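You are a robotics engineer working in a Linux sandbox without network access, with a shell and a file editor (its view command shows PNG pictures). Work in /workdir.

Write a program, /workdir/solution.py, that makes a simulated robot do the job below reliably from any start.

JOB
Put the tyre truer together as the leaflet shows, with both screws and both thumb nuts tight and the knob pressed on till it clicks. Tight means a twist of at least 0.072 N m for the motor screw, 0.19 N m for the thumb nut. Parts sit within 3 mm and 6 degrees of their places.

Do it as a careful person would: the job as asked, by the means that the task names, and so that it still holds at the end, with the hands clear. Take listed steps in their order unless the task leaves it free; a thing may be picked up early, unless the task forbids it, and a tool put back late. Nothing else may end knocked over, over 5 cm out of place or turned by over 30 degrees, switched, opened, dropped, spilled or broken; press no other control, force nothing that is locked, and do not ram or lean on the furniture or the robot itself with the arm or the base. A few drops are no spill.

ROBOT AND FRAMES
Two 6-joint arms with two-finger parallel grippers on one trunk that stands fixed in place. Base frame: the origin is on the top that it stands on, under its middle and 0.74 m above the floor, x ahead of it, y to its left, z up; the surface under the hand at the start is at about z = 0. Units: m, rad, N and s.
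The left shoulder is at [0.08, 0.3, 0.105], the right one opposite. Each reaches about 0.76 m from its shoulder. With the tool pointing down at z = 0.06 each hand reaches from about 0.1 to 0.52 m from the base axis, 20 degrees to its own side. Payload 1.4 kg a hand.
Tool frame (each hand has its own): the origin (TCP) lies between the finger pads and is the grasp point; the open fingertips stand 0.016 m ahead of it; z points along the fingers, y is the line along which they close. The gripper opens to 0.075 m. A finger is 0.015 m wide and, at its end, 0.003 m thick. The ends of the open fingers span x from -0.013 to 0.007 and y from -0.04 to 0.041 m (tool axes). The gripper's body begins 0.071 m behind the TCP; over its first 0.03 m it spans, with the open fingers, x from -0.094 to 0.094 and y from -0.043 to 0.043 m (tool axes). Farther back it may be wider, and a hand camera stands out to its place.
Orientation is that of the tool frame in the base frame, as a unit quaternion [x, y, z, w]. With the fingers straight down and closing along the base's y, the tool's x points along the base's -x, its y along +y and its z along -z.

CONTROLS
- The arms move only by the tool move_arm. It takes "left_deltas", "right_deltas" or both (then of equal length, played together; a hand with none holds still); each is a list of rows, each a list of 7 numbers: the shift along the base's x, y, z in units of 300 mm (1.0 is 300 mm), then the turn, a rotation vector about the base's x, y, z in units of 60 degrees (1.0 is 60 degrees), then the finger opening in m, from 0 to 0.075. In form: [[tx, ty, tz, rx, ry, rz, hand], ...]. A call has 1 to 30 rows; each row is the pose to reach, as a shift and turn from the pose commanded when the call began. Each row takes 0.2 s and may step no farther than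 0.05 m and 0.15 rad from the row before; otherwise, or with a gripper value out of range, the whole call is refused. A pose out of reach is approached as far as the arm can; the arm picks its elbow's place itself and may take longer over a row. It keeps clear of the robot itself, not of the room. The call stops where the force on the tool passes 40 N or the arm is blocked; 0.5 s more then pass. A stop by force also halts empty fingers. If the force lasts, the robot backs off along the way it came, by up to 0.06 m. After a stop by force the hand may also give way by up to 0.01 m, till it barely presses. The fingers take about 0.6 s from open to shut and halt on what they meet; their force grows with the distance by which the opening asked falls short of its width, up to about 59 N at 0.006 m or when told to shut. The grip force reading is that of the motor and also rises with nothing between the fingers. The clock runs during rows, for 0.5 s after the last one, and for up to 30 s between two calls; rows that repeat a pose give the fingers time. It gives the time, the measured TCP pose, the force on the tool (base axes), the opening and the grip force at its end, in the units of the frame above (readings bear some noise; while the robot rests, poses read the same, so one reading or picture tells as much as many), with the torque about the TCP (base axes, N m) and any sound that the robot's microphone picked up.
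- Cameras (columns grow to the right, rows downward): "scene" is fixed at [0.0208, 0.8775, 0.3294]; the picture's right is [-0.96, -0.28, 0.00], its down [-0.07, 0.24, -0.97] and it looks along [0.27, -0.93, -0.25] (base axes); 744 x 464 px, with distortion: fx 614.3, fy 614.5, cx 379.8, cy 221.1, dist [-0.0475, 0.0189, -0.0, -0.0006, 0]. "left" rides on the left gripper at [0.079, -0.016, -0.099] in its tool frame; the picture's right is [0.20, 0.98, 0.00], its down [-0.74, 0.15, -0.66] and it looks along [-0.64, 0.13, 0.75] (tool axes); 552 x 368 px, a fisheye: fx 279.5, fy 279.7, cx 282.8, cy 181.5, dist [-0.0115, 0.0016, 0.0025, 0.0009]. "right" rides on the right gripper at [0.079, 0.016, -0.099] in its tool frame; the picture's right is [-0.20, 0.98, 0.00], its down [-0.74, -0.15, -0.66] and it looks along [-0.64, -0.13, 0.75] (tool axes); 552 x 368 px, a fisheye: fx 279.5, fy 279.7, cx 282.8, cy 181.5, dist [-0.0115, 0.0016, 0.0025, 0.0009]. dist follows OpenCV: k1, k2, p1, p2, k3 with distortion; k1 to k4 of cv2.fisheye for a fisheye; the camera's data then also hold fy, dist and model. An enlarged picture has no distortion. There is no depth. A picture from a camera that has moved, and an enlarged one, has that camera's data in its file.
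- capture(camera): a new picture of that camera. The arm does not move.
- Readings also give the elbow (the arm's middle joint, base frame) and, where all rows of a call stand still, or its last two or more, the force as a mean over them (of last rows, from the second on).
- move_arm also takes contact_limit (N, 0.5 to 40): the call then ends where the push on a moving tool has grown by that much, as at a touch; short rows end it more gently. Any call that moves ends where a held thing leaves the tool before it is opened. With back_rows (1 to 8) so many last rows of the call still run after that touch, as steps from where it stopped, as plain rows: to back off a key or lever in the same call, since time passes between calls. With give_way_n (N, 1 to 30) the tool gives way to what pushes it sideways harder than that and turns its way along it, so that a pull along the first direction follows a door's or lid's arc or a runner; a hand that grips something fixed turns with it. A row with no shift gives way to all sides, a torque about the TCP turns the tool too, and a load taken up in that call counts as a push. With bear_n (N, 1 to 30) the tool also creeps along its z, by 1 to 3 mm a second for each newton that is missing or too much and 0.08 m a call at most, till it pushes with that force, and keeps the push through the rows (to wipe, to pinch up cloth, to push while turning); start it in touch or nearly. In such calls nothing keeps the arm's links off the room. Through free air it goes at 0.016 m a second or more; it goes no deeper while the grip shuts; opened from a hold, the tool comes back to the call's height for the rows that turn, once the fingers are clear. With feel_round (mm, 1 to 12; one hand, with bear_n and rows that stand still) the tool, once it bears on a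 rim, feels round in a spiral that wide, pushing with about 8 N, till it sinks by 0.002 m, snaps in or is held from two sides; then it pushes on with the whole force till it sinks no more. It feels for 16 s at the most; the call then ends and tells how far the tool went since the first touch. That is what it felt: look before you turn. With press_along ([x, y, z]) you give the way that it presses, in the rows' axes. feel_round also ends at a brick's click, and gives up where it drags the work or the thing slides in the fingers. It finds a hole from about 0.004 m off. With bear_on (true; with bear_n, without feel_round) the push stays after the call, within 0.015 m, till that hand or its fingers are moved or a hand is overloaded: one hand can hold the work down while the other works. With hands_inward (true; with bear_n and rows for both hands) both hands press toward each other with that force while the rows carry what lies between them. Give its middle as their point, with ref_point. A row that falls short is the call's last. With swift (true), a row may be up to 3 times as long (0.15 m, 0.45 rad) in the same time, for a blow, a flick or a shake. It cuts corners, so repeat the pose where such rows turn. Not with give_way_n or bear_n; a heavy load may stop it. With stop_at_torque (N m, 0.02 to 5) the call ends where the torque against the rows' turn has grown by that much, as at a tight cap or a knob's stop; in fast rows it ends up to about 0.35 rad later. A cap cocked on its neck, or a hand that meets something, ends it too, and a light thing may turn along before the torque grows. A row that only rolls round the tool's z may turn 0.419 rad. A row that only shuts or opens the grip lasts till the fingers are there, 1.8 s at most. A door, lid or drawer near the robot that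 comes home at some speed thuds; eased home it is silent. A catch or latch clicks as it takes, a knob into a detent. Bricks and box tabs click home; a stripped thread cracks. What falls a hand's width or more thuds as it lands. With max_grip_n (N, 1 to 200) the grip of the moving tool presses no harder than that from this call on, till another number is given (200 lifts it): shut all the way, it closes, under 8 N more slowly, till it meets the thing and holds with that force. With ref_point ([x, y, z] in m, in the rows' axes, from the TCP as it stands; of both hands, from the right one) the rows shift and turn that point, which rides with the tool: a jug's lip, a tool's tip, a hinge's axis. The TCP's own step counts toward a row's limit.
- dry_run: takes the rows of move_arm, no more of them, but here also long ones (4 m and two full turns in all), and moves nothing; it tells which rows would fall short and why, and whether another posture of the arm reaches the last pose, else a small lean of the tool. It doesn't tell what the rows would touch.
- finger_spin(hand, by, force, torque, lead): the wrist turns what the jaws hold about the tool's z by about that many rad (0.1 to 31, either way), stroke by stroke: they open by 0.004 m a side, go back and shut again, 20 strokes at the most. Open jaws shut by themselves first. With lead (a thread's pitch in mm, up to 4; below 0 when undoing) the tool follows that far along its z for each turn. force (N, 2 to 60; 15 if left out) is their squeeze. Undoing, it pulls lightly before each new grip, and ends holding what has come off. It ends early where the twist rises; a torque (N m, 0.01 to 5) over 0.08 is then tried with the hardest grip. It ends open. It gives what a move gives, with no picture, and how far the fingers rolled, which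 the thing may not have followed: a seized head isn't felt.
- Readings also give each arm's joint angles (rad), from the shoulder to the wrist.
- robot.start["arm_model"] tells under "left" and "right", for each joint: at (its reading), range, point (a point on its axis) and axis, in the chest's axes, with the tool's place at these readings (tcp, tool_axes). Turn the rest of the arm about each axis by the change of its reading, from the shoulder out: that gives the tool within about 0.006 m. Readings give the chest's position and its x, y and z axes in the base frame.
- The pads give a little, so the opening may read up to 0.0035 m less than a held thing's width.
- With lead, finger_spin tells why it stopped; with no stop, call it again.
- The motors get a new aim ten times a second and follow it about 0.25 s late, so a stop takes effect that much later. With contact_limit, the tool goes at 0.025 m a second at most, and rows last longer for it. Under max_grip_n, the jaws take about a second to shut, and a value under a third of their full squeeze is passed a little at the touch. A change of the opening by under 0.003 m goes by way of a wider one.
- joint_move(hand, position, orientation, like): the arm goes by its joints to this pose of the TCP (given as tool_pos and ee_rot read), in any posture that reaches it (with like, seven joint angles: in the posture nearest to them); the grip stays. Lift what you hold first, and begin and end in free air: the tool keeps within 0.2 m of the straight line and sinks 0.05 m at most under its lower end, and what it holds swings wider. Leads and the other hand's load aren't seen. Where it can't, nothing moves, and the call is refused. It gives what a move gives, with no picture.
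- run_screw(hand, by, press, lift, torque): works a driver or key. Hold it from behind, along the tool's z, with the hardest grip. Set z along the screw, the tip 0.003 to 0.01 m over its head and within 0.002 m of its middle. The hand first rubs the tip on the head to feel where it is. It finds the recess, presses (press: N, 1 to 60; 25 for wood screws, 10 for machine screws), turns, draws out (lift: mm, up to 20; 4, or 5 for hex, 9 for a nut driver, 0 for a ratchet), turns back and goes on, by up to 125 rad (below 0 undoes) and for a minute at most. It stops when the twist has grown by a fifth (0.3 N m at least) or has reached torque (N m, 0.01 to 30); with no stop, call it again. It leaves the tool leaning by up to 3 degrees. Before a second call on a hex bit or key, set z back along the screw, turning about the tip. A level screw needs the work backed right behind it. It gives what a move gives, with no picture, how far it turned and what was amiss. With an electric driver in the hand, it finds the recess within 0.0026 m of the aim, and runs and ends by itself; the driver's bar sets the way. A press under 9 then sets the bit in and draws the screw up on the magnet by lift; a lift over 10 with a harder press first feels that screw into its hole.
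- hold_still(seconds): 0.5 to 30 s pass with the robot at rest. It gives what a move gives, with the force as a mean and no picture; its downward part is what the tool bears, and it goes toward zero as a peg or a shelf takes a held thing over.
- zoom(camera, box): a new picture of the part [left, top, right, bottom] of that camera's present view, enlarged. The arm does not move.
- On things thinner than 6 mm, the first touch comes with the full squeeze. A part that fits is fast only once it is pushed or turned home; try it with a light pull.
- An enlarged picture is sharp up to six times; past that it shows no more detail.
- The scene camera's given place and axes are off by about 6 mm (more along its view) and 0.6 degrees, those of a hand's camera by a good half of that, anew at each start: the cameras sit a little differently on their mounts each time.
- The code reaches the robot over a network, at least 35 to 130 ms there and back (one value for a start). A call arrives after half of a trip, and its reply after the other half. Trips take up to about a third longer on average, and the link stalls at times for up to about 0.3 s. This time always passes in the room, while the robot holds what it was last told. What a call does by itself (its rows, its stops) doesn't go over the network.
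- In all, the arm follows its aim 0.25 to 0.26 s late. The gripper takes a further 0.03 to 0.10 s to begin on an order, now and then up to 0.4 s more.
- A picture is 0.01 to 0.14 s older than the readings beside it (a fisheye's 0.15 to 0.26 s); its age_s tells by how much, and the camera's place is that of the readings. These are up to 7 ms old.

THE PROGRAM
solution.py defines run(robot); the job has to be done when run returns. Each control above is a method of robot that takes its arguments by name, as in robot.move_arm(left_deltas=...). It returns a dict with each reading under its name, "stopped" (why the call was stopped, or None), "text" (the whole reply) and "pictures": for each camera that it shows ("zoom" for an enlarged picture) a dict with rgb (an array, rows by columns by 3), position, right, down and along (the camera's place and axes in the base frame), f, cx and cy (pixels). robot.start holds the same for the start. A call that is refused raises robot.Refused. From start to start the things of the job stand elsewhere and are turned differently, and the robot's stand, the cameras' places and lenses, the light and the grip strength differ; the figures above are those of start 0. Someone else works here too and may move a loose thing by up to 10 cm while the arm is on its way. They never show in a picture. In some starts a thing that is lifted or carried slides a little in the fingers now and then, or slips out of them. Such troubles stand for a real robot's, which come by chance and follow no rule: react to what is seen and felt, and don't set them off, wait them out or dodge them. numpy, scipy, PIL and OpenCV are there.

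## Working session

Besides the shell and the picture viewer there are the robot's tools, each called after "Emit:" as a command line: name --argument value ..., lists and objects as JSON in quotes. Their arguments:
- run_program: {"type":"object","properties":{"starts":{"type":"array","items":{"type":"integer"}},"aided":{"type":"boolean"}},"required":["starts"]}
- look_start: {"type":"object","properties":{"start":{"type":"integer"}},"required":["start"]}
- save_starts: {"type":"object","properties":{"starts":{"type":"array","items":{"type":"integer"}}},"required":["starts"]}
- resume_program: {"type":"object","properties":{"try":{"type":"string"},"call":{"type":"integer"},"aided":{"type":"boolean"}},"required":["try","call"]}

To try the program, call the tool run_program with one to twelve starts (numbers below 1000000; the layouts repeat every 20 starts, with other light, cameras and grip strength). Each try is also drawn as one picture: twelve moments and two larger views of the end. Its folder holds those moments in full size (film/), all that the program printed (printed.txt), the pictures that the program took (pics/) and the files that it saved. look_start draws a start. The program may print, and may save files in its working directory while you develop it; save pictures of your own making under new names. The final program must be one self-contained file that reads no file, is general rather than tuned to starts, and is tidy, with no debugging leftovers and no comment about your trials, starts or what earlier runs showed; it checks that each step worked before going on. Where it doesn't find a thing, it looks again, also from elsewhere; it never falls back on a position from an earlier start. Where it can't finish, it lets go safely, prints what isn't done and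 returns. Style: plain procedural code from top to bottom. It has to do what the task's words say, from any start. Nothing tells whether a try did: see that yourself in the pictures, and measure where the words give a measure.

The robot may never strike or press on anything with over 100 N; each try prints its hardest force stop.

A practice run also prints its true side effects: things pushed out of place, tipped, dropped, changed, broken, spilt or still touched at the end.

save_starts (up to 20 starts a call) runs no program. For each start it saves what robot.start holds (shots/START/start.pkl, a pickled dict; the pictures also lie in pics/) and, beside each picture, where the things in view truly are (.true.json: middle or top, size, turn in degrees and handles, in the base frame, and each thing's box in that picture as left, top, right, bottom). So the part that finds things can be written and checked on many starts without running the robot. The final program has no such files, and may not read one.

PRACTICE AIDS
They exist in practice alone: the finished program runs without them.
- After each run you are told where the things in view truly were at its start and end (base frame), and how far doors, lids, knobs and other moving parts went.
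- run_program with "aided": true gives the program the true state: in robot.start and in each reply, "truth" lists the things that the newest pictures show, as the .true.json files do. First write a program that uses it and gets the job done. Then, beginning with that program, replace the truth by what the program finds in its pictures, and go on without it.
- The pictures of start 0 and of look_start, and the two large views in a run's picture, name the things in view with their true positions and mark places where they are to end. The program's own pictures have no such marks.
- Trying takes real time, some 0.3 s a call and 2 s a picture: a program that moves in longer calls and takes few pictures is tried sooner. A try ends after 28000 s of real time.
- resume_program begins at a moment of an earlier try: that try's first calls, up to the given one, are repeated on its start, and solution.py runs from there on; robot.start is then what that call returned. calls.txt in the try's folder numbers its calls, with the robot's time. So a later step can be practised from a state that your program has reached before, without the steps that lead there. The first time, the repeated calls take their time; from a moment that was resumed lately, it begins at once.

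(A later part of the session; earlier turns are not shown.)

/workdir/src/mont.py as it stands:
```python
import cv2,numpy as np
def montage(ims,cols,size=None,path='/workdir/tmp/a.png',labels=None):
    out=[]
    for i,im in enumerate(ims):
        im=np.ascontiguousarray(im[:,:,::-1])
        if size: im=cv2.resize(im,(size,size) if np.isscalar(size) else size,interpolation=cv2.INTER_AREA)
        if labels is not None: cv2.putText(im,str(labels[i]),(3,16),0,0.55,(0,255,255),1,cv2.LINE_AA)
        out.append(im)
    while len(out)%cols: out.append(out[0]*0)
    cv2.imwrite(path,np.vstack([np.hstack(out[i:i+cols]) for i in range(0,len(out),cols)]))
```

```bash
cd /workdir; sed -n 270,510p mod/h_work.py; sed -n 245,275p mod/b_see.py
```

```text
def find_on_pins(pic, kind, at, low, high):
    """A part's pose between two heights over its seat and the share of its edges that fit; off centre only if need be."""
    model, seat, others = MODEL[kind], world['bed'] @ at, [(assembly(), world['bed'])]
    gap, free, fits = middle_of(kind, at)[1] / 25, 0.0 if kind in STROKE else 0.05, []
    for aside, doubt in ((0, 0.0), (0.0016, 0.1)):
        tries = [shifted(seat, [*xy, z]) for xy in lattice([-aside] * 2, [aside] * 2, 0.0004) for z in np.arange(low, high, 0.0003)]
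        O, share = fit_edges([pic], model, search_edges([pic], model, tries, others, gap), [0.0003, 0.0003, 0.003, free, free, free / 5],
                             (1.5, 1, 0.7, 0.5, 0.4)[2 * (free == 0):], others, gap)
        fits.append((O, share - doubt))
        if share > 0.7:
            break
    return max(fits, key=lambda fit: fit[1])


def height_over_seat(hand, part, at, low, high):
    """Measure how far a part on its pins stands over its seat, at the corner that is farthest off."""
    kind, model = part['kind'], MODEL[part['kind']]
    O = shifted(world['bed'] @ at, UP * (low + high) / 2)
    pics = close_up(hand, kind, O)
    follow_bed(pics, [(model, O)], 2)
    O, share = find_on_pins(pics[1], kind, at, low, high)
    keep(pics[1], 'seat', (MODEL[kind], O))  # dev
    say('    over seat', offset(O, world['bed'] @ at) * 1e3, round(share, 2))  # dev
    if share < 0.42:
        world['placed'] = None
        raise Trouble(f'the {kind} is not on its pins')
    part['pose'], world['released'] = O, part
    return (apply(O, span(model)) - apply(world['bed'] @ at, span(model)))[:, 2].max()


# ---------------------------------------------------------------- turning screws and nuts

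# The squeeze (N) for running a part down and the twist (N m) that ends a stroke; then, for drawing it tight,
# the angle of a step and the twist over that of free running that is enough.
TWIST = {'screw': (55, 0.1, 0.1, 0.11), 'nut': (30, 0.15, 0.035, 0.31)}


def twist(hand):
    return reading(hand, 'wrist_torque')[2]


def draw_tight(hand, aims, enough):
    """Turn on step by step with the hardest grip; True once the twist, over four steps, is high enough."""
    set_jaws(hand, 0, 2, max_grip_n=200)
    twists = []
    for aim in aims:
        if not glide(hand, [aim]):
            return False
        say('      snug', reading(hand, 'wrist_torque'), 'F', reading(hand, 'force'), 'gap', reading(hand, 'finger_gap') * 1e3, 'lag', offset(aim, read_pose(hand))[5] * 1e3)  # dev
        twists.append(twist(hand))
        if sum(twists[-4:]) / 4 > enough:
            return True
    return False


def swing_back(hand, arc, lift):
    """Go back with open jaws, lift over the poses of a stroke, and down to the first of them."""
    back = [command(hand, shifted(T, UP * lift)) for T in arc[::-1]]
    down = [command(hand, shifted(arc[0], UP * lift * u)) for u in ((1, 0.7, 0.4, 0.2, 0, 0) if lift else (0,))]
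    for _ in range(3):
        here = int(np.argmin([norm(offset(T, arms[hand]['aim'])[3:]) for T in back]))
        if glide(hand, [back[here], *back[here:], *down]):
            return
    raise Trouble('the arm was stopped on its way')


def tighten(part, at):
    """Turn a screw or a nut down stroke by stroke, and draw it tight."""
    kind = part['kind']
    (opening, lift), height = np.array(STROKE[kind][2:4]) * MM, FIT[kind][1] * MM
    squeeze, ending, step, enough = TWIST[kind]
    strokes = plan_strokes(kind, world['bed'] @ at, obstacles(scene(part)))
    if strokes is None:
        raise Trouble(f'no hand can turn the {kind}')
    hand, G, sweep = strokes
    say('strokes', hand, np.degrees(sweep), 'lean', np.arccos(-G[2, 2]), 'yaw', np.degrees(heading(world['bed'] @ at @ G @ pose(FLIP))))  # dev
    arm, press = arms[hand], 0.001 if kind == 'screw' else 0.003

    def arc(up=0.0, angles=np.linspace(0, sweep, int(sweep / 0.135) + 2)):
        rise = np.clip(height - 0.0015, -0.0005, 0.003) if kind == 'screw' else max(height, 0)
        return [shifted(world['bed'] @ at @ pose(rz(-a)) @ G, UP * (rise + up)) for a in angles]

    hover_over(hand, arc()[0], opening)
    height = height_over_seat(hand, part, at, -0.002, FIT[kind][0] * MM + 0.002)
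    for _ in range(2):
        line_up(hand, arc(0.012)[0])
    come_down(hand, arc()[0], 0.012)
    usual, heights, free, resisted = arm['lead'].copy(), [], [0.06], False
    blind_start = not in_sight(hand, arc()[0], kind, world['bed'] @ at)
    while len(heights) < 9 or heights[-9] - height > 0.0003:
        if blind_start:
            follow_bed([fix(hand)], [(MODEL[kind], part['pose'])], 2)
        else:
            height = height_over_seat(hand, part, at, height - 0.0015, height + 0.001)
        heights.append(height)
        for _ in range(3):
            error = correct(hand, arc()[0], 0.5)
            arm['lead'] = usual + np.clip(arm['lead'] - usual, -0.0025, 0.0025)
            say('    start', error * 1e3, 'lead', arms[hand]['lead'][:3] * 1e3, 'F', reading(hand, 'force'), 'lag', (read_angles(hand) - ik(hand, arm['aim'])) * 1e3)  # dev
            if norm(error[:2]) < 0.003 and -0.002 < error[2] < 0.0025:
                break
            come_down(hand, arc()[0], 0.008)
            fix(hand)
        low, stalled = height < 0.0018, len(heights) > 2 and heights[-3] - height < 0.0002
        if low and (resisted or stalled):
            aims = [command(hand, T) for T in arc(-press / 2, np.arange(0, sweep, step)[1:30])]
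            tight, resisted = draw_tight(hand, aims, np.median(free) + enough), False
            say('  snugged', tight, 'height', round(height * 1e3, 2), 'free', np.median(free))  # dev
            if tight:
                set_jaws(hand, opening, 2)
                return True
        else:
            aims = [arm['aim']] * 2 + [command(hand, T) for T in arc(-press)[1:]]
            whole = glide(hand, aims + aims[-1:], 0, max_grip_n=squeeze, stop_at_torque=ending if low else 0.3)
            resisted = not whole or twist(hand) > np.median(free) + 0.07
            free += [twist(hand)] * (not resisted)
            say('  stroke', len(heights), 'height', round(height * 1e3, 2), 'twist', reading(hand, 'wrist_torque'), 'F', reading(hand, 'force'), 'gap', reading(hand, 'finger_gap') * 1e3, reading(hand, 'finger_force'), 't', link['reply']['t'])  # dev
        set_jaws(hand, opening, 2)
        if blind_start:
            swing_back(hand, arc(lift)[::-1], 0)
            height = height_over_seat(hand, part, at, height - 0.0015, height + 0.001)
        swing_back(hand, arc(), lift)
    raise Trouble(f'the {kind} did not get tight')


# ---------------------------------------------------------------- the job

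def carry(part, at):
    """Take a part to its seat, or to a place on the mat where it can be taken better."""
    kind = part['kind']
    hand, i, (_, G, opening), (_, H, _), stage = route = plan(part, world['bed'] @ at)
    say('PLAN', kind, hand, i, round(route[2][0], 1), round(route[3][0], 1), 'stage', stage is not None and stage[:3, 3] * 1e3, 't', link['reply']['t'])  # dev
    world['choice'] = kind, hand, i
    if take(hand, part, GRASPS[kind][i]['width'], G, opening):
        load = arms[hand]['load']
        load['held'] = load['anchor'] = load['held'] @ G @ inv(H)
        if stage is not None:
            set_down(hand, stage)
        else:
            put_in(hand, at)
            world.update(placed=part, released=part)
            part.update(hand=hand, grasp=H)
    world['choice'] = None


def is_seated(part, at):
    """Look from above whether a part that needs no turning has gone all the way down."""
    kind, hand = part['kind'], part['hand']
    hover_over(hand, shifted(world['bed'] @ at @ part['grasp'], UP * FIT[kind][1] * MM), arms[hand]['jaws'])
    height = height_over_seat(hand, part, at, -0.002, FIT[kind][0] * MM + 0.002)
    return height < 0.0025 and (kind != 'knob' or clicked())


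def fit(kind, at):
    """One of the leaflet's steps, or what is left to do of it."""
    for _ in range(12):
        part = world['placed'] or next((part for part in world['loose'] if part['kind'] == kind), None)
        if part is None or missing(kind):
            raise Trouble(f'a {kind} was not found')
        if not world['placed']:
            carry(part, at)
        elif tighten(part, at) if kind in STROKE else is_seated(part, at):
            world.update(placed=None, released=None, loose=[other for other in world['loose'] if other is not part])
            world['fitted'].append((kind, at))
            return
        else:
            world['placed'] = None
    raise Trouble(f'the {kind} could not be seated')


def put_aside(hand):
    """Set the held part down where there is room for it."""
    load = arms[hand]['load']
    kind, near = load['part']['kind'], surroundings(hand)
    places = [(effort(hand, S @ inv(load['held']), load['width'] + 0.011, 0.025, near) + 3 * tilt(S), S)
              for R in rests(kind) for spot in resting_places(kind, R, ALL_ROUND[::2], near) for S in spot]
    cost, S = min(places, key=lambda place: place[0], default=(np.inf, None))
    if cost == np.inf:
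        raise Trouble(f'there is no room to put the {kind} down')
    set_down(hand, S)


def free_hands():
    """Put down what the hands hold, and take them out of the way."""
    for hand, arm in arms.items():
        if arm['load']:
            put_aside(hand)
        elif not arm['parked']:
            set_jaws(hand, max(arm['jaws'], reading(hand, 'finger_gap') + 0.006))
    for hand in SIDE:
        park(hand)


def start_afresh(at):
    """Find everything anew. A part that was let go at its seat and shows nowhere else gets a second look there."""
    free_hands()
    pics, released = [pic for hand in SIDE for pic in tour(hand, VIEWS, 0.17)], world['released']
    world.update(bed=None, released=None, loose=[world['placed']] if world['placed'] else [])
    if not spot_things(pics, SURE, True):
        if released and missing(released['kind']):
            world['placed'] = released
            world['loose'].append(released)
        search_all(pics, True)
    if world['placed']:
        world['placed']['pose'] = world['bed'] @ at


def do_step(kind, at):
    for attempt in range(5):
        try:
            if attempt:
                start_afresh(at)
            return fit(kind, at)
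        except (Trouble, link['robot'].Refused) as trouble:
            say('TROUBLE', trouble)  # dev
            reason = str(trouble)
            world['failed'].append(world['choice'])
            world['choice'] = None
    raise Trouble(reason)


def run(robot):
    connect(robot)
    try:
        search_all(first_look())
        checkpoint('survey')  # dev
        for kind, at in STEPS:
            do_step(kind, at)
            checkpoint(f'step{len(world["fitted"])}')  # dev
    except (Trouble, robot.Refused) as trouble:
        print(f"Not done: {', '.join(kind for kind, _ in STEPS[len(world['fitted']):])} ({trouble}).")
    for _ in range(3):
        try:
            return free_hands()
        except (Trouble, robot.Refused) as trouble:
            print(f'The hands are not clear yet ({trouble}).')
        else:
            return np.full(len(D), np.inf)
        return np.where((t0 < t1) & (t0 > 0), t0, np.inf)


def hidden(model, O, eye, P, grow):
    """Which of the points P the model at the pose O hides from the eye."""
    eye, P = apply(inv(O), eye), apply(inv(O), P)
    out = np.zeros(len(P), bool)
    for solid in model:
        out |= entry(solid, eye, P - eye, grow) < 1
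    return out


def seen_edges(pic, model, O, others, gap):
    """Points and tangents, in the model's axes, of the edges that the picture shows."""
    eye = pic['T'][:3, 3]
    parts = [outline(s, apply(inv(O), eye), gap) for s in model if s['look'] != 'vague']
    P, tangent = np.vstack([q[0] for q in parts]), np.vstack([q[1] for q in parts])
    ok = inside(pic, project(pic, apply(inv(pic['T']) @ O, P)), 6)
    P, tangent = P[ok], tangent[ok]
    ok = ~hidden(model, O, eye, apply(O, P), -0.2 * MM)
    for other, at in [*others, (pic['fingers'], tool_of(pic))]:
        ok &= ~hidden(other, at, eye, apply(O, P), 0.4 * MM)
    return P[ok], tangent[ok]


def image_normals(pic, P, tangent):
    uv = project(pic, P)
    t = project(pic, P + 1e-4 * tangent) - uv
    return uv, np.stack([-t[..., 1], t[..., 0]], -1) / (norm(t)[..., None] + 1e-12)
```

```bash
cd /workdir; cat tmp/snug.py tmp/brief.sh tmp/ed.py tmp/show.py; python tmp/snug.py 036 nut screw | head -90 | cut -c1-220
```

```text
import re,glob,sys
for d in sorted(glob.glob(f'/workdir/runs/{sys.argv[1]}*')):
    L=open(d+'/log.txt').read().split('\n');kind=None;seq=[];a=0
    for l in L:
        m=re.search(r'PLAN (\w+)',l)
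        if m:kind=m.group(1)
        m=re.search(r'      bed \[\s*(\S+)\s+(\S+)\s+(\S+?)\s*\]',l)
        if m:a+=float(m.group(3))
        m=re.search(r'snug \[\s*(\S+)\s+(\S+)\s+(\S+?)\s*\]',l)
        if m:seq.append(float(m.group(3)))
        m=re.search(r'snugged (\w+) height (\S+) free (\S+)',l)
        if m:
            if kind in sys.argv[2:]:print(d[-7:],kind,f'bed before {a:.0f}',m.group(1),m.group(2),m.group(3),' '.join(f'{int(round(x*100))}' for x in seq))
            seq=[]
        if 'UNDO' in l or 'crack' in l:print(l[:200])
    print('   bed end',round(a))
# usage: brief.sh RUNPREFIX [extra grep -v pattern]
for d in /workdir/runs/$1*; do echo "== $(basename $d)"; grep -E "${2:-TROUBLE|Trouble|Error|GAP|CUT|HEARD crack|HEARD thud|END|PLAN|strokes}" $d/log.txt | grep -v "raise " | cut -c1-${3:-130}; done
import glob
def sub(a,b):
    hits=[f for f in glob.glob('/workdir/mod/*.py') if a in open(f).read()]
    assert len(hits)==1 and open(hits[0]).read().count(a)==1,(hits,a)
    s=open(hits[0]).read(); open(hits[0],'w').write(s.replace(a,b))
import sys;sys.path.insert(0,'/workdir');sys.path.insert(0,'/workdir/src')
from lib import *
from mont import montage
import pickle,glob
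np.set_printoptions(precision=2, suppress=True, linewidth=200)
def pics_of(run):
    d=sorted(glob.glob(f'/workdir/runs/{run}*/pics.pkl'))[-1] if run!='-' else sorted(glob.glob('/workdir/runs/*/pics.pkl'))[-1]
    L=[];f=open(d,'rb')
    while True:
        try:L.append(pickle.load(f))
        except Exception:break
    return d,L
def opened(p):
    p=dict(p,rgb=cv2.imdecode(p['png'],1));arms.setdefault(p['hand'],{})['mount']=p['mount'];world.update(pickle.loads(p['world']));mat.setdefault('errors',np.zeros(47));return p
def drawn(p,fits=None,bed=True):
    p=opened(p);im=p['rgb'].copy();fits=list(p['fits'] if fits is None else fits)
    B=[(assembly(),world['bed'])] if world.get('bed') is not None else []
    for j,(m,O) in enumerate(fits+B[:bed]):
        P,_=seen_edges(p,m,O,B if j<len(fits) else fits,0.0008 if j<len(fits) else 0.002)
        for u in project(p,apply(inv(p['T'])@O,P)):cv2.circle(im,(int(round(u[0]*4)),int(round(u[1]*4))),4,(0,255,255) if j<len(fits) else (255,0,255),-1,cv2.LINE_AA,2)
    return im
if __name__=='__main__':
    d,L=pics_of(sys.argv[1]);I=list(range(len(L)))
    if len(sys.argv)>2:I=list(eval(sys.argv[2]))
    print(d,len(L));n=len(I);cols=2 if n<5 else 3 if n<7 else 4 if n<13 else 5 if n<21 else 6
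    montage([drawn(L[i]) for i in I],cols,size=min(552,1500//cols),labels=[f"{i%len(L)} {L[i]['tag']}" for i in I])
start32 screw bed before 8 True 0.18 0.05 22 19 20
start32 screw bed before 19 True -0.11 0.05 16 24 27
start32 nut bed before 19 True 0.27 0.05 3 10 15 16 25 12 25 33
start32 nut bed before 17 True 0.29 0.07 2 11 21 18 23 26 29 29 39
   bed end 19
start33 screw bed before 5 True 0.15 0.06 19 28 14 25
start33 screw bed before 8 True -0.01 0.05 23 23 17
start33 nut bed before 11 True 0.42 0.06 1 12 26 29 28 24 25 32 36
start33 nut bed before 5 True 0.81 0.07 9 21 19 23 22 30 41
   bed end 4
start34 screw bed before -13 True 0.03 0.07 18 20 28
start34 screw bed before -22 True -0.48 0.06 16 26 31
start34 nut bed before -15 True -0.35 0.05 18 16 22 19 18 33
start34 nut bed before -21 True -0.27 0.06 16 17 14 14 20 17 17 12 16 19 25 34
   bed end -21
start35 screw bed before 9 True 0.06 0.05 21 22 17
start35 screw bed before 13 True -0.07 0.06 18 24 28
start35 nut bed before 7 True 0.23 0.06 18 27 27 28 20 18 25 20 21 13 20 11 10 24 32 28 28 30 32 34
start35 nut bed before 8 True 0.5 0.07 13 16 24 21 24 29 26 38
   bed end 6
start36 screw bed before 6 True -0.0 0.05 24 21 34
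start36 screw bed before 18 True -0.11 0.06 20 17 16
start36 nut bed before 19 True 0.2 0.05 20 18 21 30 24 26 31 30 34
start36 nut bed before 14 True 0.33 0.06 13 21 24 27 26 30 24 36
   bed end 13
   bed end 0
start38 screw bed before 10 True 0.17 0.06 19 8 12 16 17
start38 screw bed before 20 True -0.1 0.06 19 18 23
start38 nut bed before 25 True 0.29 0.07 18 23 30 24 27 30 27 29 28 38
start38 nut bed before 15 True 0.32 0.06 2 -4 16 30 25 30 21 19 23 30 28 29 29 31 35
   bed end 15
start39 screw bed before 9 True 0.12 0.06 14 23 20 21
start39 screw bed before 7 True 0.33 0.05 22 20 24
start39 nut bed before 14 True 0.81 0.06 5 16 19 23 34
start39 nut bed before 10 False 1.49 0.06 5 4 0 4 1 8 9 2 4 10 5 15 5 5 4 5 11 6 8 7 8 9 4 9 8 7 6 8 6
start39 nut bed before 7 True 0.56 0.06 3 -4 4 16 21 19 22 27 34
   bed end 7
start44 screw bed before 33 True 0.06 0.04 14 22 22
start44 screw bed before 40 True -0.09 0.06 23 28 26
start44 nut bed before 39 True 0.46 0.04 5 8 25 21 22 17 24 34
start44 nut bed before 38 True 0.61 0.06 16 24 27 25 19 25 25 36
   bed end 39
start45 screw bed before -1 True 0.18 0.07 15 24 21 32
start45 screw bed before -6 True 0.04 0.06 24 23 18
start45 nut bed before -8 True 0.28 0.04 7 13 31 24 19 26 25 41
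start45 nut bed before -6 True 0.14 0.04 7 30 19 18 19 24 19 24 27 20 21 14 15 14 16 15 22 25 28 28 34
   bed end -6
start46 screw bed before 5 True 0.11 0.06 26 23 25
start46 screw bed before 10 True -0.14 0.05 17 26 29
start46 nut bed before 6 True 0.76 0.06 11 23 25 23 23 29 37
start46 nut bed before 0 False 1.21 0.06 8 4 7 11 7 8 7 4 3 7 5 5 8 6 7 8 9 1 14 8 5 5 8 6 5 9 8 12 9
start46 nut bed before 0 True 0.66 0.06 11 17 29 21 22 18 32 36
   bed end 4
   bed end -38
```

```bash
cd /workdir; ls runs | tail -30; python tmp/snug.py 038 nut screw | cut -c1-220 | head -60; ls tmp
```

```text
036_start38
036_start39
036_start44
036_start45
036_start46
036_start47
037_start0
037_start1
037_start10
037_start11
037_start12
037_start17
037_start2
037_start3
037_start5
037_start7
037_start8
037_start9
038_start0
038_start1
038_start10
038_start11
038_start12
038_start2
038_start25
038_start26
038_start27
038_start3
038_start5
038_start9
   bed end 0
   bed end 0
   bed end 1
   bed end 4
   bed end 4
   bed end 0
start25 screw bed before -3 True 0.1 0.06 24 26 28
start25 screw bed before -4 True -0.12 0.05 19 23 21 30
start25 nut bed before -6 True 0.45 0.06 19 22 17 25 28 29 44 28 44 39
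1694 UNDO nut [ 0.05  0.   -0.09 -0.22 -0.28 -0.26 -0.31 -0.23 -0.27 -0.38 -0.32 -0.23 -0.25 -0.19 -0.26 -0.19] open [-0.04 -0.04 -0.01]
start25 nut bed before -4 True 0.54 0.06 18 33 21 33 28 35 43 39 32
start25 nut bed before -31 True -0.22 0.05 28 28 21 38 23 34 30 32 50
2215 UNDO nut [ 0.1   0.01 -0.05 -0.07 -0.22 -0.26 -0.23 -0.19 -0.23 -0.35 -0.22 -0.42 -0.2  -0.25 -0.26 -0.24] open [-0.02 -0.03 -0.03]
start25 nut bed before -54 True 0.06 0.06 21 26 31 31 52 36
   bed end -59
start26 screw bed before 6 True 0.22 0.05 23 19 22 19
start26 screw bed before 12 True -0.16 0.05 28 15 32
start26 nut bed before 15 True 0.42 0.07 24 21 26 23 26 21 37 37 37 43
1868 UNDO nut [ 0.05 -0.05 -0.15 -0.14 -0.21 -0.36 -0.26 -0.32 -0.33 -0.39 -0.28 -0.27 -0.27 -0.28 -0.34 -0.27] open [-0.01 -0.03 -0.02]
start26 nut bed before -5 True 0.39 0.06 11 25 37 39 37 43
start26 nut bed before -5 True 0.54 0.06 19 29 24 21 22 30 34 42 37 52
2366 UNDO nut [-0.03  0.27  0.13  0.01 -0.14 -0.21 -0.23 -0.29 -0.27 -0.31 -0.32 -0.41 -0.32 -0.35 -0.33 -0.37] open [-0.07 -0.08 -0.05]
start26 nut bed before -7 False 0.7 0.06 21 35 36 34 37 41 40 39 42 43 34 40 43 47 37 49 42 44 60 53 52 52 48 47 52 52 58 58 56
start26 nut bed before -4 True 0.37 0.06 27 33 52 60 65 58
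2664 UNDO nut [ 0.11  0.02 -0.03 -0.18 -0.11 -0.29 -0.06 -0.25 -0.18 -0.13 -0.15 -0.36 -0.22 -0.27 -0.36 -0.3 ] open [-0.05 -0.09 -0.11]
start26 nut bed before -82 True 0.48 0.06 34 58 59 62 62
   bed end -143
start27 screw bed before -33 False 1.72 0.06 8 2 5 6 8 9 9 9 6 7 5 9 8 8 8 8 10 10 9 5 7 5 8
start27 screw bed before -42 False 1.33 0.06 6 7 8 6 6 6 6 5 4 6 4 6 4 8 7 11 2 2 11 7 5 11 5
start27 screw bed before -70 False 0.63 0.06 5 1 5 10 6 6 10 11 11 10 4 10 9 4 4 7 9 6 6 9 6 8 9
start27 screw bed before -74 True 0.27 0.06 17 22 31
start27 screw bed before -61 True -0.15 0.06 18 25 30
start27 nut bed before -63 True 0.39 0.04 17 19 25 21 28 24 18 21 27 34 41 37 37
2059 UNDO nut [ 0.06 -0.06 -0.14 -0.11 -0.22 -0.28 -0.33 -0.28 -0.34 -0.25 -0.29 -0.28 -0.38 -0.27 -0.32 -0.3 ] open [ 0.   -0.05  0.  ]
start27 nut bed before -64 True 0.25 0.06 21 43 35 42 37
start27 nut bed before -62 True 0.28 0.06 11 22 27 27 26 30 33 33 43 40
2567 UNDO nut [ 0.06  0.02 -0.06 -0.26 -0.24 -0.23 -0.3  -0.3  -0.3  -0.28 -0.38 -0.24 -0.29 -0.29 -0.25 -0.27] open [-0.02 -0.01 -0.03]
start27 nut bed before -65 True 0.19 0.06 25 32 35 35 45 29 39 30 21 15 16 25 32 45 48
   bed end -65
   bed end 0
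   bed end 0
   bed end -1
a.png
b.png
bed1.py
bed2.py
brief.sh
cover.py
det.py
dims.py
ed.py
f_move_old.py
fing.py
fit1.py
fit2.py
fit3.py
kin0.py
l1.txt
last.sh
lie.py
ly.py
m0.png
o1
o2
p1.txt
p2.txt
pl.py
plot.py
seat.py
seat2.py
seat3.py
show.py
snug.py
strokes.py
survey.py
sv.py
t.py
v.txt
vis1.py
walls.py
```

```bash
cd /workdir; grep -h "CUT" runs/03[3-8]*/log.txt | grep -v "torque" | cut -c1-330 | awk '{$1=""; print}' | sort | uniq | head -60; grep -l "meet the robot" runs/*/log.txt
```

```text
 CUT None {'left hand out of reach, approached as far as the arm can': "row 13 (row 13: the arm would meet the robot's body; short by 0.002 m and 0.105 rad)"} aim [-0.53 -0.52 0.77 -0.27 0.27 1.44] read [-0.7 -0.49 0.74 -0.25 0.12 -0.26]
 CUT None {'left hand out of reach, approached as far as the arm can': 'row 1 (row 1: joint 4 at its end (1 is at the shoulder); short by 0.005 m and 0.035 rad)'} aim [-0.65 0.98 -0.89 -0.06 0.02 1.02] read [-0.63 0.92 -0.83 -0.15 0.03 1.02]
 CUT None {'left hand out of reach, approached as far as the arm can': 'row 1 (row 1: joint 4 at its end (1 is at the shoulder); short by 0.006 m and 0.035 rad)'} aim [-0.62 0.98 -0.85 -0.13 0.04 1. ] read [-0.62 0.95 -0.9 -0.16 0.03 1.02]
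 CUT None {'left hand out of reach, approached as far as the arm can': 'row 1 (row 1: joint 4 at its end (1 is at the shoulder); short by 0.006 m and 0.035 rad)'} aim [-0.62 1. -0.97 -0.05 0.04 1.01] read [-0.62 0.97 -0.95 -0.16 0.03 1.03]
 CUT None {'left hand out of reach, approached as far as the arm can': 'row 1 (row 1: joint 4 at its end (1 is at the shoulder); short by 0.008 m and 0.0 rad)'} aim [-0.23 -0.03 0.25 -0.34 0.12 -1.48] read [-0.61 0.91 -0.81 -0.15 -0.01 1.02]
 CUT None {'left hand out of reach, approached as far as the arm can': 'row 1 (row 1: joint 4 at its end (1 is at the shoulder); short by 0.008 m and 0.052 rad)'} aim [-0.63 0.98 -0.85 -0.12 0.03 1. ] read [-0.62 0.93 -0.87 -0.15 0.03 1.02]
 CUT None {'left hand out of reach, approached as far as the arm can': 'row 1 (row 1: joint 4 at its end (1 is at the shoulder); short by 0.008 m and 0.07 rad)'} aim [-0.53 0.6 -0.71 -0.1 -0.06 -0.03] read [-0.81 0.52 -0.59 -0.04 -0.05 -0.78]
 CUT None {'left hand out of reach, approached as far as the arm can': 'row 1 (row 1: joint 4 at its end (1 is at the shoulder); short by 0.01 m and 0.105 rad)'} aim None read [-0.63 0.91 -0.82 -0.15 0.03 1.02]
 CUT None {'left hand out of reach, approached as far as the arm can': 'row 1 (row 1: joint 4 at its end (1 is at the shoulder); short by 0.012 m and 0.105 rad)'} aim None read [-0.62 0.91 -0.82 -0.14 0.02 1.02]
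 CUT None {'left hand out of reach, approached as far as the arm can': 'row 1 (row 1: joint 4 at its end (1 is at the shoulder); short by 0.012 m and 0.122 rad)'} aim None read [-0.63 0.91 -0.82 -0.15 0.03 1.02]
 CUT None {'left hand out of reach, approached as far as the arm can': 'row 1 (row 1: joint 4 at its end (1 is at the shoulder); short by 0.012 m and 0.122 rad)'} aim None read [-0.63 0.91 -0.83 -0.15 0.03 1.02]
 CUT None {'left hand out of reach, approached as far as the arm can': 'row 1 (row 1: joint 4 at its end (1 is at the shoulder); short by 0.014 m and 0.105 rad)'} aim None read [-0.62 0.91 -0.82 -0.15 0.02 1.02]
 CUT None {'left hand out of reach, approached as far as the arm can': 'row 1 (row 1: joint 4 at its end (1 is at the shoulder); short by 0.015 m and 0.122 rad)'} aim None read [-0.62 0.91 -0.82 -0.14 0.02 1.02]
 CUT None {'left hand out of reach, approached as far as the arm can': 'row 1 (row 1: joint 4 at its end (1 is at the shoulder); short by 0.015 m and 0.122 rad)'} aim None read [-0.63 0.91 -0.82 -0.14 0.03 1.02]
 CUT None {'left hand out of reach, approached as far as the arm can': 'row 1 (row 1: joint 4 at its end (1 is at the shoulder); short by 0.017 m and 0.122 rad)'} aim None read [-0.62 0.9 -0.81 -0.16 0.01 1.02]
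 CUT None {'left hand out of reach, approached as far as the arm can': 'row 1 (row 1: joint 4 at its end (1 is at the shoulder); short by 0.017 m and 0.122 rad)'} aim None read [-0.62 0.91 -0.83 -0.14 0.02 1.02]
 CUT None {'left hand out of reach, approached as far as the arm can': 'row 2 (row 2: the arm would meet the other arm; short by 0.006 m and 0.017 rad)'} aim [-1.49 0.84 -0.55 -0.37 0.12 -1.88] read [-1.5 0.82 -0.59 -0.32 0.12 -1.89]
 CUT None {'left hand out of reach, approached as far as the arm can': 'row 3 (row 3: joint 4 at its end (1 is at the shoulder); short by 0.005 m and 0.035 rad)'} aim [-0.62 1.02 -1.03 0. 0.04 1.02] read [-0.62 0.99 -1. -0.18 0.03 1.03]
 CUT None {'left hand out of reach, approached as far as the arm can': 'row 3 (row 3: joint 4 at its end (1 is at the shoulder); short by 0.007 m and 0.105 rad)'} aim None read [-0.63 0.91 -0.83 -0.14 0.03 1.02]
 CUT None {'left hand out of reach, approached as far as the arm can': 'row 3 (row 3: joint 4 at its end (1 is at the shoulder); short by 0.015 m and 0.105 rad)'} aim None read [-0.62 0.91 -0.82 -0.14 0. 1.02]
 CUT None {'left hand out of reach, approached as far as the arm can': 'row 3 (row 3: joint 4 at its end (1 is at the shoulder); short by 0.017 m and 0.122 rad)'} aim None read [-0.62 0.91 -0.81 -0.15 -0. 1.02]
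 CUT None {'left hand out of reach, approached as far as the arm can': 'row 3 (row 3: joint 4 at its end (1 is at the shoulder); short by 0.017 m and 0.122 rad)'} aim None read [-0.62 0.91 -0.82 -0.15 0. 1.02]
 CUT None {'left hand out of reach, approached as far as the arm can': 'row 3 (row 3: joint 4 at its end (1 is at the shoulder); short by 0.018 m and 0.122 rad)'} aim None read [-0.62 0.91 -0.82 -0.15 -0.01 1.02]
 CUT None {'left hand out of reach, approached as far as the arm can': 'row 3 (row 3: joint 4 at its end (1 is at the shoulder); short by 0.019 m and 0.122 rad)'} aim None read [-0.62 0.91 -0.82 -0.15 -0.01 1.02]
 CUT None {'right hand out of reach, approached as far as the arm can': "row 1 (row 1: the arm would meet the robot's body; short by 0.004 m and 0.017 rad)"} aim [-0.02 -0.35 0.95 -0.9 -0.01 0.04] read [-0.02 -0.36 0.87 -0.78 0. 0.02]
 CUT None {'right hand out of reach, approached as far as the arm can': "row 1 (row 1: the arm would meet the robot's body; short by 0.004 m and 0.035 rad)"} aim [-0.02 -0.35 0.95 -0.9 -0.02 0.04] read [-0.02 -0.37 0.87 -0.78 0. 0.02]
 CUT None {'right hand out of reach, approached as far as the arm can': "row 1 (row 1: the arm would meet the robot's body; short by 0.005 m and 0.035 rad)"} aim [-0.02 -0.35 0.96 -0.9 -0.02 0.04] read [-0.02 -0.37 0.87 -0.78 0. 0.02]
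 CUT None {'right hand out of reach, approached as far as the arm can': "row 14 (row 14: the arm would meet the robot's body; short by 0.002 m and 0.07 rad)"} aim [-0.27 -0.39 0.69 -0.31 0.07 -1.41] read [ 0.33 -0.48 0.78 -0.29 -0.34 0.23]
 CUT None {'right hand out of reach, approached as far as the arm can': "row 2 (row 2: the arm would meet the robot's body; short by 0.001 m and 0.07 rad)"} aim [-0.01 -1.33 1.36 -1.07 -0.03 0.03] read [-0.03 -0.4 0.86 -0.77 -0. 0.03]
 CUT None {'right hand out of reach, approached as far as the arm can': "row 2 (row 2: the arm would meet the robot's body; short by 0.006 m and 0.035 rad)"} aim [-0.02 -0.35 0.92 -0.86 -0. 0.03] read [-0.02 -0.36 0.87 -0.78 0. 0.02]
 CUT None {'right hand out of reach, approached as far as the arm can': "row 2 (row 2: the arm would meet the robot's body; short by 0.014 m and 0.035 rad)"} aim [-0.02 -0.34 0.95 -0.89 -0.01 0.03] read [-0.02 -0.36 0.87 -0.78 0. 0.02]
 CUT None {'right hand out of reach, approached as far as the arm can': "row 5 (row 5: the arm would meet the robot's body; short by 0.002 m and 0.175 rad)"} aim [-0.12 -0.99 1.26 -1.16 -0.01 0.07] read [-0.12 -0.49 0.92 -0.9 0. 0.07]
 CUT None {'right hand out of reach, approached as far as the arm can': 'row 5 (row 5: joint 4 at its end (1 is at the shoulder); short by 0.004 m and 0.017 rad)'} aim [ 0.71 0.61 -0.49 -0.06 0.07 1.43] read [ 0.7 0.6 -0.51 -0.04 0.07 1.42]
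 CUT stopped in row 12 (right hand): the held thing left the tool; the commanded pose is now the measured one {} aim [ 0.69 0.81 -0.81 -0.13 -0.13 -0.66] read [ 1.07 0.67 -0.74 -0.1 -0.18 -0.45]
 CUT stopped in row 13 (left hand): the held thing left the tool; the commanded pose is now the measured one {} aim [-0.55 0.64 -0.67 -0.08 0.02 0.51] read [-0.21 0.36 -0.25 -0.07 -0.16 -1.36]
 CUT stopped in row 3 (right hand): the force on the tool passed its limit at 40 N (the readings are from after the stop); the commanded pose is now the measured one {} aim [ 0. 0.95 -1.15 -0.12 -0. 0. ] read [-0. 0.96 -1.08 -0.31 0. 0. ]
 CUT stopped in row 30 (left hand): the held thing left the tool; the commanded pose is now the measured one {} aim [-0.53 0.5 -0.26 -0.25 -0. -0.5 ] read [-0.52 0.49 -0.25 -0.25 0. -0.5 ]
 CUT stopped in row 9 (left hand): the held thing left the tool; the commanded pose is now the measured one {} aim [-0.73 0.59 -0.66 -0.09 0.07 0.73] read [ 0.08 0.32 -0.2 -0.15 -0.16 -1.45]
runs/037_start9/log.txt
runs/038_start12/log.txt
runs/038_start9/log.txt
```

```bash
cd /workdir; cat exp/t1.py; cat tmp/pl.py; cat tmp/bed1.py; cat runs/038_start10/log.txt | cut -c1-170 | head -120
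```

```text
START = int(os.getcwd().split('start')[-1])
rng = np.random.default_rng(START)
real_play, real_tighten, real_put_in = play, tighten, put_in

def drop_on_way(hand, goal, lo=0.0, hi=0.75):
    """Travel toward goal and let the load slide out on the way."""
    global play
    load = arms[hand]['load']
    def leaky(h, aims, jaws=None, **o):
        if h != hand: return real_play(h, aims, jaws, **o)
        k = min(max(1, int(rng.uniform(lo, hi) * len(aims))), 26)
        arm = arms[h]; part = aims[:k + 4]
        rows = [[*map(float, offset(T, arm['aim']) / np.repeat([0.3, np.pi / 3], 3)), 0.0 if i < k else min(load['width'] + 0.004, OPEN)] for i, T in enumerate(part)]
        link['reply'] = link['robot'].move_arm(**{h + '_deltas': rows}); arm['aim'] = read_pose(h)
        say('DROP', load['part']['kind'], 'row', k, 'of', len(aims), 'at', aims[k - 1][:3, 3] * 1e3, link['reply'].get('heard'))
        real_play(h, [arm['aim']] * 3, 0)
        return False
    use(hand); play = leaky
    try: hover_over(hand, goal)
    finally: play = real_play

def drop_all(robot):
    connect(robot); search_all(first_look()); checkpoint('survey')
    for kind, at in STEPS:
        try:
            part = next(p for p in world['loose'] if p['kind'] == kind)
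            hand, i, (_, G, opening), (_, H, _), stage = plan(part, world['bed'] @ at)
            if not take(hand, part, GRASPS[kind][i]['width'], G, opening) and not take(hand, part, GRASPS[kind][i]['width'], G, opening): continue
            world['loose'] = [p for p in world['loose'] if p is not part]
            drop_on_way(hand, shifted(world['bed'] @ at if stage is None else stage, UP * 0.01) @ H)
        except (Trouble, StopIteration) as t: say('T', t)
    free_hands()
    pics = [pic for hand in SIDE for pic in tour(hand, VIEWS, 0.17)]
    world.update(bed=None, loose=[]); spot_things(pics, SURE, True); checkpoint('after')

def undo_test(part, at):
    """Tighten, then measure the twist that undoes, then tighten again."""
    real_tighten(part, at)
    if part['kind'] != 'nut': return True
    hand = next(h for h in arms if not arms[h]['parked']); kind = part['kind']
    seat = world['bed'] @ at; T = tool_pose(hand); step = 0.03 if kind == 'screw' else 0.012
    set_jaws(hand, 0, 4, max_grip_n=200); A = arms[hand]['aim']; centre = apply(A @ inv(T), seat[:3, 3]); out = [twist(hand)]
    for i in range(1, 16):
        glide(hand, [swung(A, centre, UP * step * i)]); out.append(twist(hand))
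    set_jaws(hand, STROKE[kind][2] * MM, 2); free = []
    for i in range(16, 19):
        glide(hand, [swung(A, centre, UP * step * i)]); free.append(twist(hand))
    say('UNDO', kind, np.array(out), 'open', np.array(free))
    if START == 26 and len(world['fitted']) == 7: TWIST['nut'] = (30, 0.15, 0.035, 0.5)
    return real_tighten(part, at)

dropped = []
def put_in_dropping(hand, at):
    if arms[hand]['load']['part']['kind'] == 'screw' and len(dropped) <= len([k for k, _ in world['fitted'] if k == 'screw']):
        dropped.append(1)
        A = shifted(arms[hand]['aim'], UP * 0.02); glide(hand, [A])
        B = swung(A, A[:3, 3], -0.9 * sideways(hand, A)); glide(hand, [shifted(B, UP * 0.01)] * 2)
        set_jaws(hand, 0.016); glide(hand, [shifted(A, UP * 0.03)]); set_jaws(hand, 0); say('DROP'); check_load(hand)
    real_put_in(hand, at)

def main(robot):
    global tighten, put_in, STEPS
    if START in (0, 1, 2, 3, 5): return drop_all(robot)
    if START in (25, 26, 27): tighten = undo_test
    else: put_in = put_in_dropping; STEPS = STEPS[1:4]; tighten = lambda part, at: True
    final_run(robot)
from sv import *
def info(h,T): 
    return f'l{np.degrees(np.arccos(-T[2,2])):.0f}'
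def setup(n):
    s=pickle.load(open(f'/workdir/data/sv/state{n}.pkl','rb'));arms.update(s['arms']);mat.update(s['mat'])
    if n in(4,8,13):mat['errors']*=0
    world.update(pickle.load(open(f'/workdir/data/sv/world{n}.pkl','rb')),failed=[])
    if n in (4,8):
        s=pickle.load(open(f'/workdir/runs/033_start{n+20}/survey.pkl','rb'));arms.update(s['arms']);mat.update(s['mat']);world.update(s['world'])
    sc=[p for p in world['loose'] if p['kind']=='screw']
    if len(sc)>2:world['loose']=[p for p in world['loose'] if p is not sc[2]]
if __name__=='__main__':
  for n in eval(sys.argv[1]):
    setup(n)
    t0=time.time();line=f'{n:2d}'
    for kind,at in STEPS:
        part=[p for p in world['loose'] if p['kind']==kind][0];seat=world['bed']@at;line+=f' |{kind[:2]}'
        for k in range(3):
            try:h,i,take,put,S=plan(part,seat)
            except Trouble: line+=f' NONE at {part["pose"][:3,3]}';break
            line+=f' {h[0]}{i} {take[0]:.1f}>{put[0]:.1f}'+(' '+info(h,seat@put[1]) if S is None and kind=='screw' else '')
            if S is None:break
            part['pose']=S
        world['loose']=[p for p in world['loose'] if p is not part]
        if kind in STROKE:
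            r=plan_strokes(kind,seat,obstacles(scene()));line+=f' S{r[0][0]}{np.degrees(r[2]):.0f}' if r else ' NO STROKE'
        world['fitted'].append((kind,at))
    print(line,f'{time.time()-t0:.0f}s',flush=True)
from show import *
import lib
def survey(run):
    d,L=pics_of(run); s=pickle.load(open(d.replace('pics.pkl','survey.pkl'),'rb'))
    P=[opened(p) for p in L[:22] if p['fixed']]
    arms.update(s['arms']);mat.update(s['mat']);world.update(s['world'])
    return P,d
if __name__=='__main__':
    P,d=survey(sys.argv[1]);old=world['bed'];world.update(bed=None,loose=[])
    model=model_of('bed');views=uncovered(P,scene())
    found=guesses(model,standing(model,np.eye(3)),views,*work_area(),4)
    ims=[]
    for sc,O in found:
        V=best_views(P,apply(O,span(model).mean(0)),4)
        O2,sh=refit('bed',V,O,scene())
        print(round(sc,2),O[:3,3]*1e3,round(np.degrees(heading(O)),1),'->',O2[:3,3]*1e3,round(np.degrees(heading(O2)),1),round(sh,2),lies_flat('bed',O,scene()))
        if not ims: ims=[drawn(v,[(model,O2)],False) for v in V]
    montage(ims,2,size=552)
3   travel left z 0.16 to [330. 240. 170.] t 4.7
8   travel left z 0.17 to [440. 260. 170.] t 7.2
12   travel left z 0.17 to [370. 350. 170.] t 10.1
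14   travel left z 0.17 to [360. 460. 170.] t 11.8
21   travel left z 0.17 to [250. 400. 170.] t 14.4
30   travel left z 0.17 to [280. 260. 170.] t 23.5
33   travel left z 0.17 to [240. 240. 170.] t 25.4
39   travel left z 0.17 to [240. 120. 170.] t 27.9
44   travel left z 0.17 to [220.  20. 170.] t 30.1
48   travel left z 0.17 to [340.  20. 170.] t 33.0
55   travel left z 0.17 to [420.  80. 170.] t 36.0
58 tips [[ 3.06 -6.91 -3.62]
 [ 3.08 -6.92 -3.63]
 [ 3.1  -6.91 -3.61]
 [ 3.04 -6.92 -3.59]]
60   travel left z 0.17 to [250. 420. 170.] t 39.4
62   travel right z 0.16 to [ 330. -240.  170.] t 41.5
67   travel right z 0.17 to [ 440. -260.  170.] t 43.8
70   travel right z 0.17 to [ 370. -350.  170.] t 46.7
73   travel right z 0.17 to [ 360.  -394.8  170. ] t 48.1
78   travel right z 0.17 to [ 250.  -394.8  170. ] t 50.2
85   travel right z 0.17 to [ 280. -260.  170.] t 58.9
87   travel right z 0.17 to [ 240. -240.  170.] t 60.8
93   travel right z 0.17 to [ 240. -120.  170.] t 63.2
96   travel right z 0.17 to [220. -20. 170.] t 65.4
100   travel right z 0.17 to [340. -20. 170.] t 68.4
106   travel right z 0.17 to [420. -80. 170.] t 71.5
108 tips [[ 0.09 -0.82 -2.37]
 [ 0.13 -0.81 -2.36]
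 [ 0.11 -0.82 -2.43]
 [ 0.08 -0.81 -2.45]]
109   travel right z 0.17 to [ 250.  -394.8  170. ] t 74.7
111 slip [0. 0. 0.]
149 found bed 0.76 [318.82  15.5    6.  ]
156 found motor 0.85 (array([405.1 , 238.11,   6.  ]), 174, 0)
161 found block 0.83 (array([ 414.82, -268.34,    6.  ]), -147, 0)
176 found spindle 0.7 (array([129.62, -85.  ,  -0.04]), -155, 4)
184 found clamp 0.91 (array([ 265.01, -369.61,    6.  ]), 123, 0)
188 found knob 0.88 (array([339.76, 168.39,   6.  ]), 0, 0)
193 found nut 0.85 (array([ 192.66, -166.83,    6.  ]), 0, 0)
196 found nut 0.84 (array([ 226.7 , -232.76,    6.  ]), 0, 0)
200 found screw 0.82 (array([318.03, 214.05,   6.  ]), 0, 0)
202 found screw 0.67 (array([464.28, -71.48,   6.  ]), 0, 0)
210 CHECKPOINT survey call 59 t 93.6 pic 22 cpu 24.6
211 PLAN motor left 1 0.2 0.3 stage False t 93.6
216   travel left z 0.12 to [422.68 267.    73.79] t 102.0
220     look motor [-0.07 -0.05  0.    0.    0.   -0.01] 0.87 True
224     line up [-0.21 -1.25 -1.3  -2.59  2.14 -4.94]
230     look motor [-0.04  0.08 -0.   -0.   -0.    1.44] 0.88 True
230     at grasp [-0.48 -0.51 -2.98  1.53  6.16  1.  ]
236     look motor [ 0.   -0.06  0.    0.    0.   -0.42] 0.87 True
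236     at grasp [ 0.12  0.74 -0.42  0.15  0.85 -2.14]
239   gripped motor 52.4 54.2
242       in hand [ 0.01  0.18 -0.06 -2.06 -0.45  2.74] 0.87
251   travel left z 0.14 to [341.31  -8.02  99.62] t 123.1
255       in hand [-0.13  0.02 -0.04 -0.66 -4.52 -0.25] 0.79
256       bed [0.1  0.08 1.3 ] 0.74
260     line up [ -0.6   -1.71   4.66 -13.86  -7.18  -4.7 ]
264     line up [-0.49 -1.29  0.72  0.65  0.76  1.18]
268     line up [ 0.23 -0.35 -1.7   1.11  0.75  0.23]
272       in hand [-0.12  0.05 -0.03 -0.59 -4.26 -0.96] 0.79
272       bed [-0.11  0.16 -1.41] 0.74
279       in hand [-0.15  0.03  0.04 -0.3  -3.54 -0.77] 0.79
279       bed [-0.02 -0.09  0.55] 0.73
279     try 0 [ 0.42 -0.57 -3.91 -1.82 -3.83  0.02] F [ 0.3 -0.5 -0.6]
285       in hand [-0.15  0.04  0.01 -0.51 -3.9  -0.97] 0.79
285       bed [ 0.07 -0.12  1.55] 0.73
285     pushed 0.0 0.77 F [ 2.5 -0.9 -0.6]
290   travel left z 0.1 to [340.42  -7.79  93.79] t 143.0
294       bed [ 0.07 -0.01 -1.81] 0.76
294     over seat [ 0.05 -0.18 -0.08  0.03  3.97  0.4 ] 0.82
295 CHECKPOINT step1 call 100 t 144.5 pic 31 cpu 28.43
297 PLAN screw left 0 0.0 1.5 stage False t 144.5
299   travel left z 0.11 to [318.03 214.05  42.5 ] t 149.5
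303     look screw [-0.13  0.74 -0.   -0.    0.    0.  ] 0.94 True
307     line up [-0.2  -1.65 -2.52  0.05  2.42 -3.74]
312     look screw [-0.3  -0.09 -0.   -0.   -0.    0.  ] 0.95 True
312     at grasp [-0.87  0.55 -0.02  0.3   2.36  0.53]
314   gripped screw 7.7 54.4
318       in hand [-0.09  0.24  0.06 -7.32 -5.93 -0.03] 0.85
326 DROP
326 GAP 0.0 [316.87 214.75  78.58]
326 TROUBLE the screw slipped in the fingers
329   travel left z 0.12 to [250. 420. 170.] t 170.3
331   travel left z 0.17 to [330. 240. 170.] t 172.8
334   travel left z 0.17 to [440. 260. 170.] t 174.7
338   travel left z 0.17 to [370. 350. 170.] t 177.7
340   travel left z 0.17 to [360.  425.2 170. ] t 179.2
344   travel left z 0.17 to [250. 400. 170.] t 181.2
352   travel left z 0.17 to [280. 260. 170.] t 189.9
355   travel left z 0.17 to [240. 240. 170.] t 191.9
358   travel left z 0.17 to [240. 120. 170.] t 194.0
362   travel left z 0.17 to [220.  20. 170.] t 196.2
366   travel left z 0.17 to [340.  20. 170.] t 199.1
369   travel left z 0.17 to [420.  80. 170.] t 201.7
372   travel left z 0.17 to [250. 420. 170.] t 205.0
374   travel right z 0.17 to [ 330. -240.  170.] t 207.4
378   travel right z 0.17 to [ 440. -260.  170.] t 209.6
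381   travel right z 0.17 to [ 370. -350.  170.] t 212.6
384   travel right z 0.17 to [ 360.  -394.8  170. ] t 213.9
386   travel right z 0.17 to [ 250.  -394.8  170. ] t 215.6
394   travel right z 0.17 to [ 280. -260.  170.] t 224.3
397   travel right z 0.17 to [ 240. -240.  170.] t 226.3
399   travel right z 0.17 to [ 240. -120.  170.] t 228.2
401   travel right z 0.17 to [220. -20. 170.] t 230.3
404   travel right z 0.17 to [340. -20. 170.] t 233.3
407   travel right z 0.17 to [420. -80. 170.] t 235.8
410   travel right z 0.17 to [ 250.  -394.8  170. ] t 238.9
416 found bed 0.75 [318.87  15.41   6.  ]
417 found block 0.84 (array([ 414.86, -268.33,    6.  ]), -147, 0)
419 found spindle 0.67 (array([128.47, -82.41,   0.04]), 26, 4)
421 found clamp 0.91 (array([ 264.94, -369.66,    6.  ]), 123, 0)
422 found knob 0.88 (array([339.71, 168.41,   6.  ]), 0, 0)
425 found nut 0.86 (array([ 192.65, -166.82,    6.  ]), 0, 0)
427 found nut 0.85 (array([ 225.4 , -226.42,    9.19]), -78, 32)
431 found screw 0.69 (array([312.99, 215.38,   6.  ]), 0, 0)
435 found screw 0.67 (array([464.25, -71.52,   6.  ]), 0, 0)
436 PLAN screw left 2 0.1 1.9 stage False t 238.9
449   travel left z 0.12 to [311.71 214.09  42.36] t 266.5
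452     look screw [ 4.    1.25 -0.   -0.   -0.    0.  ] 0.51 True
```

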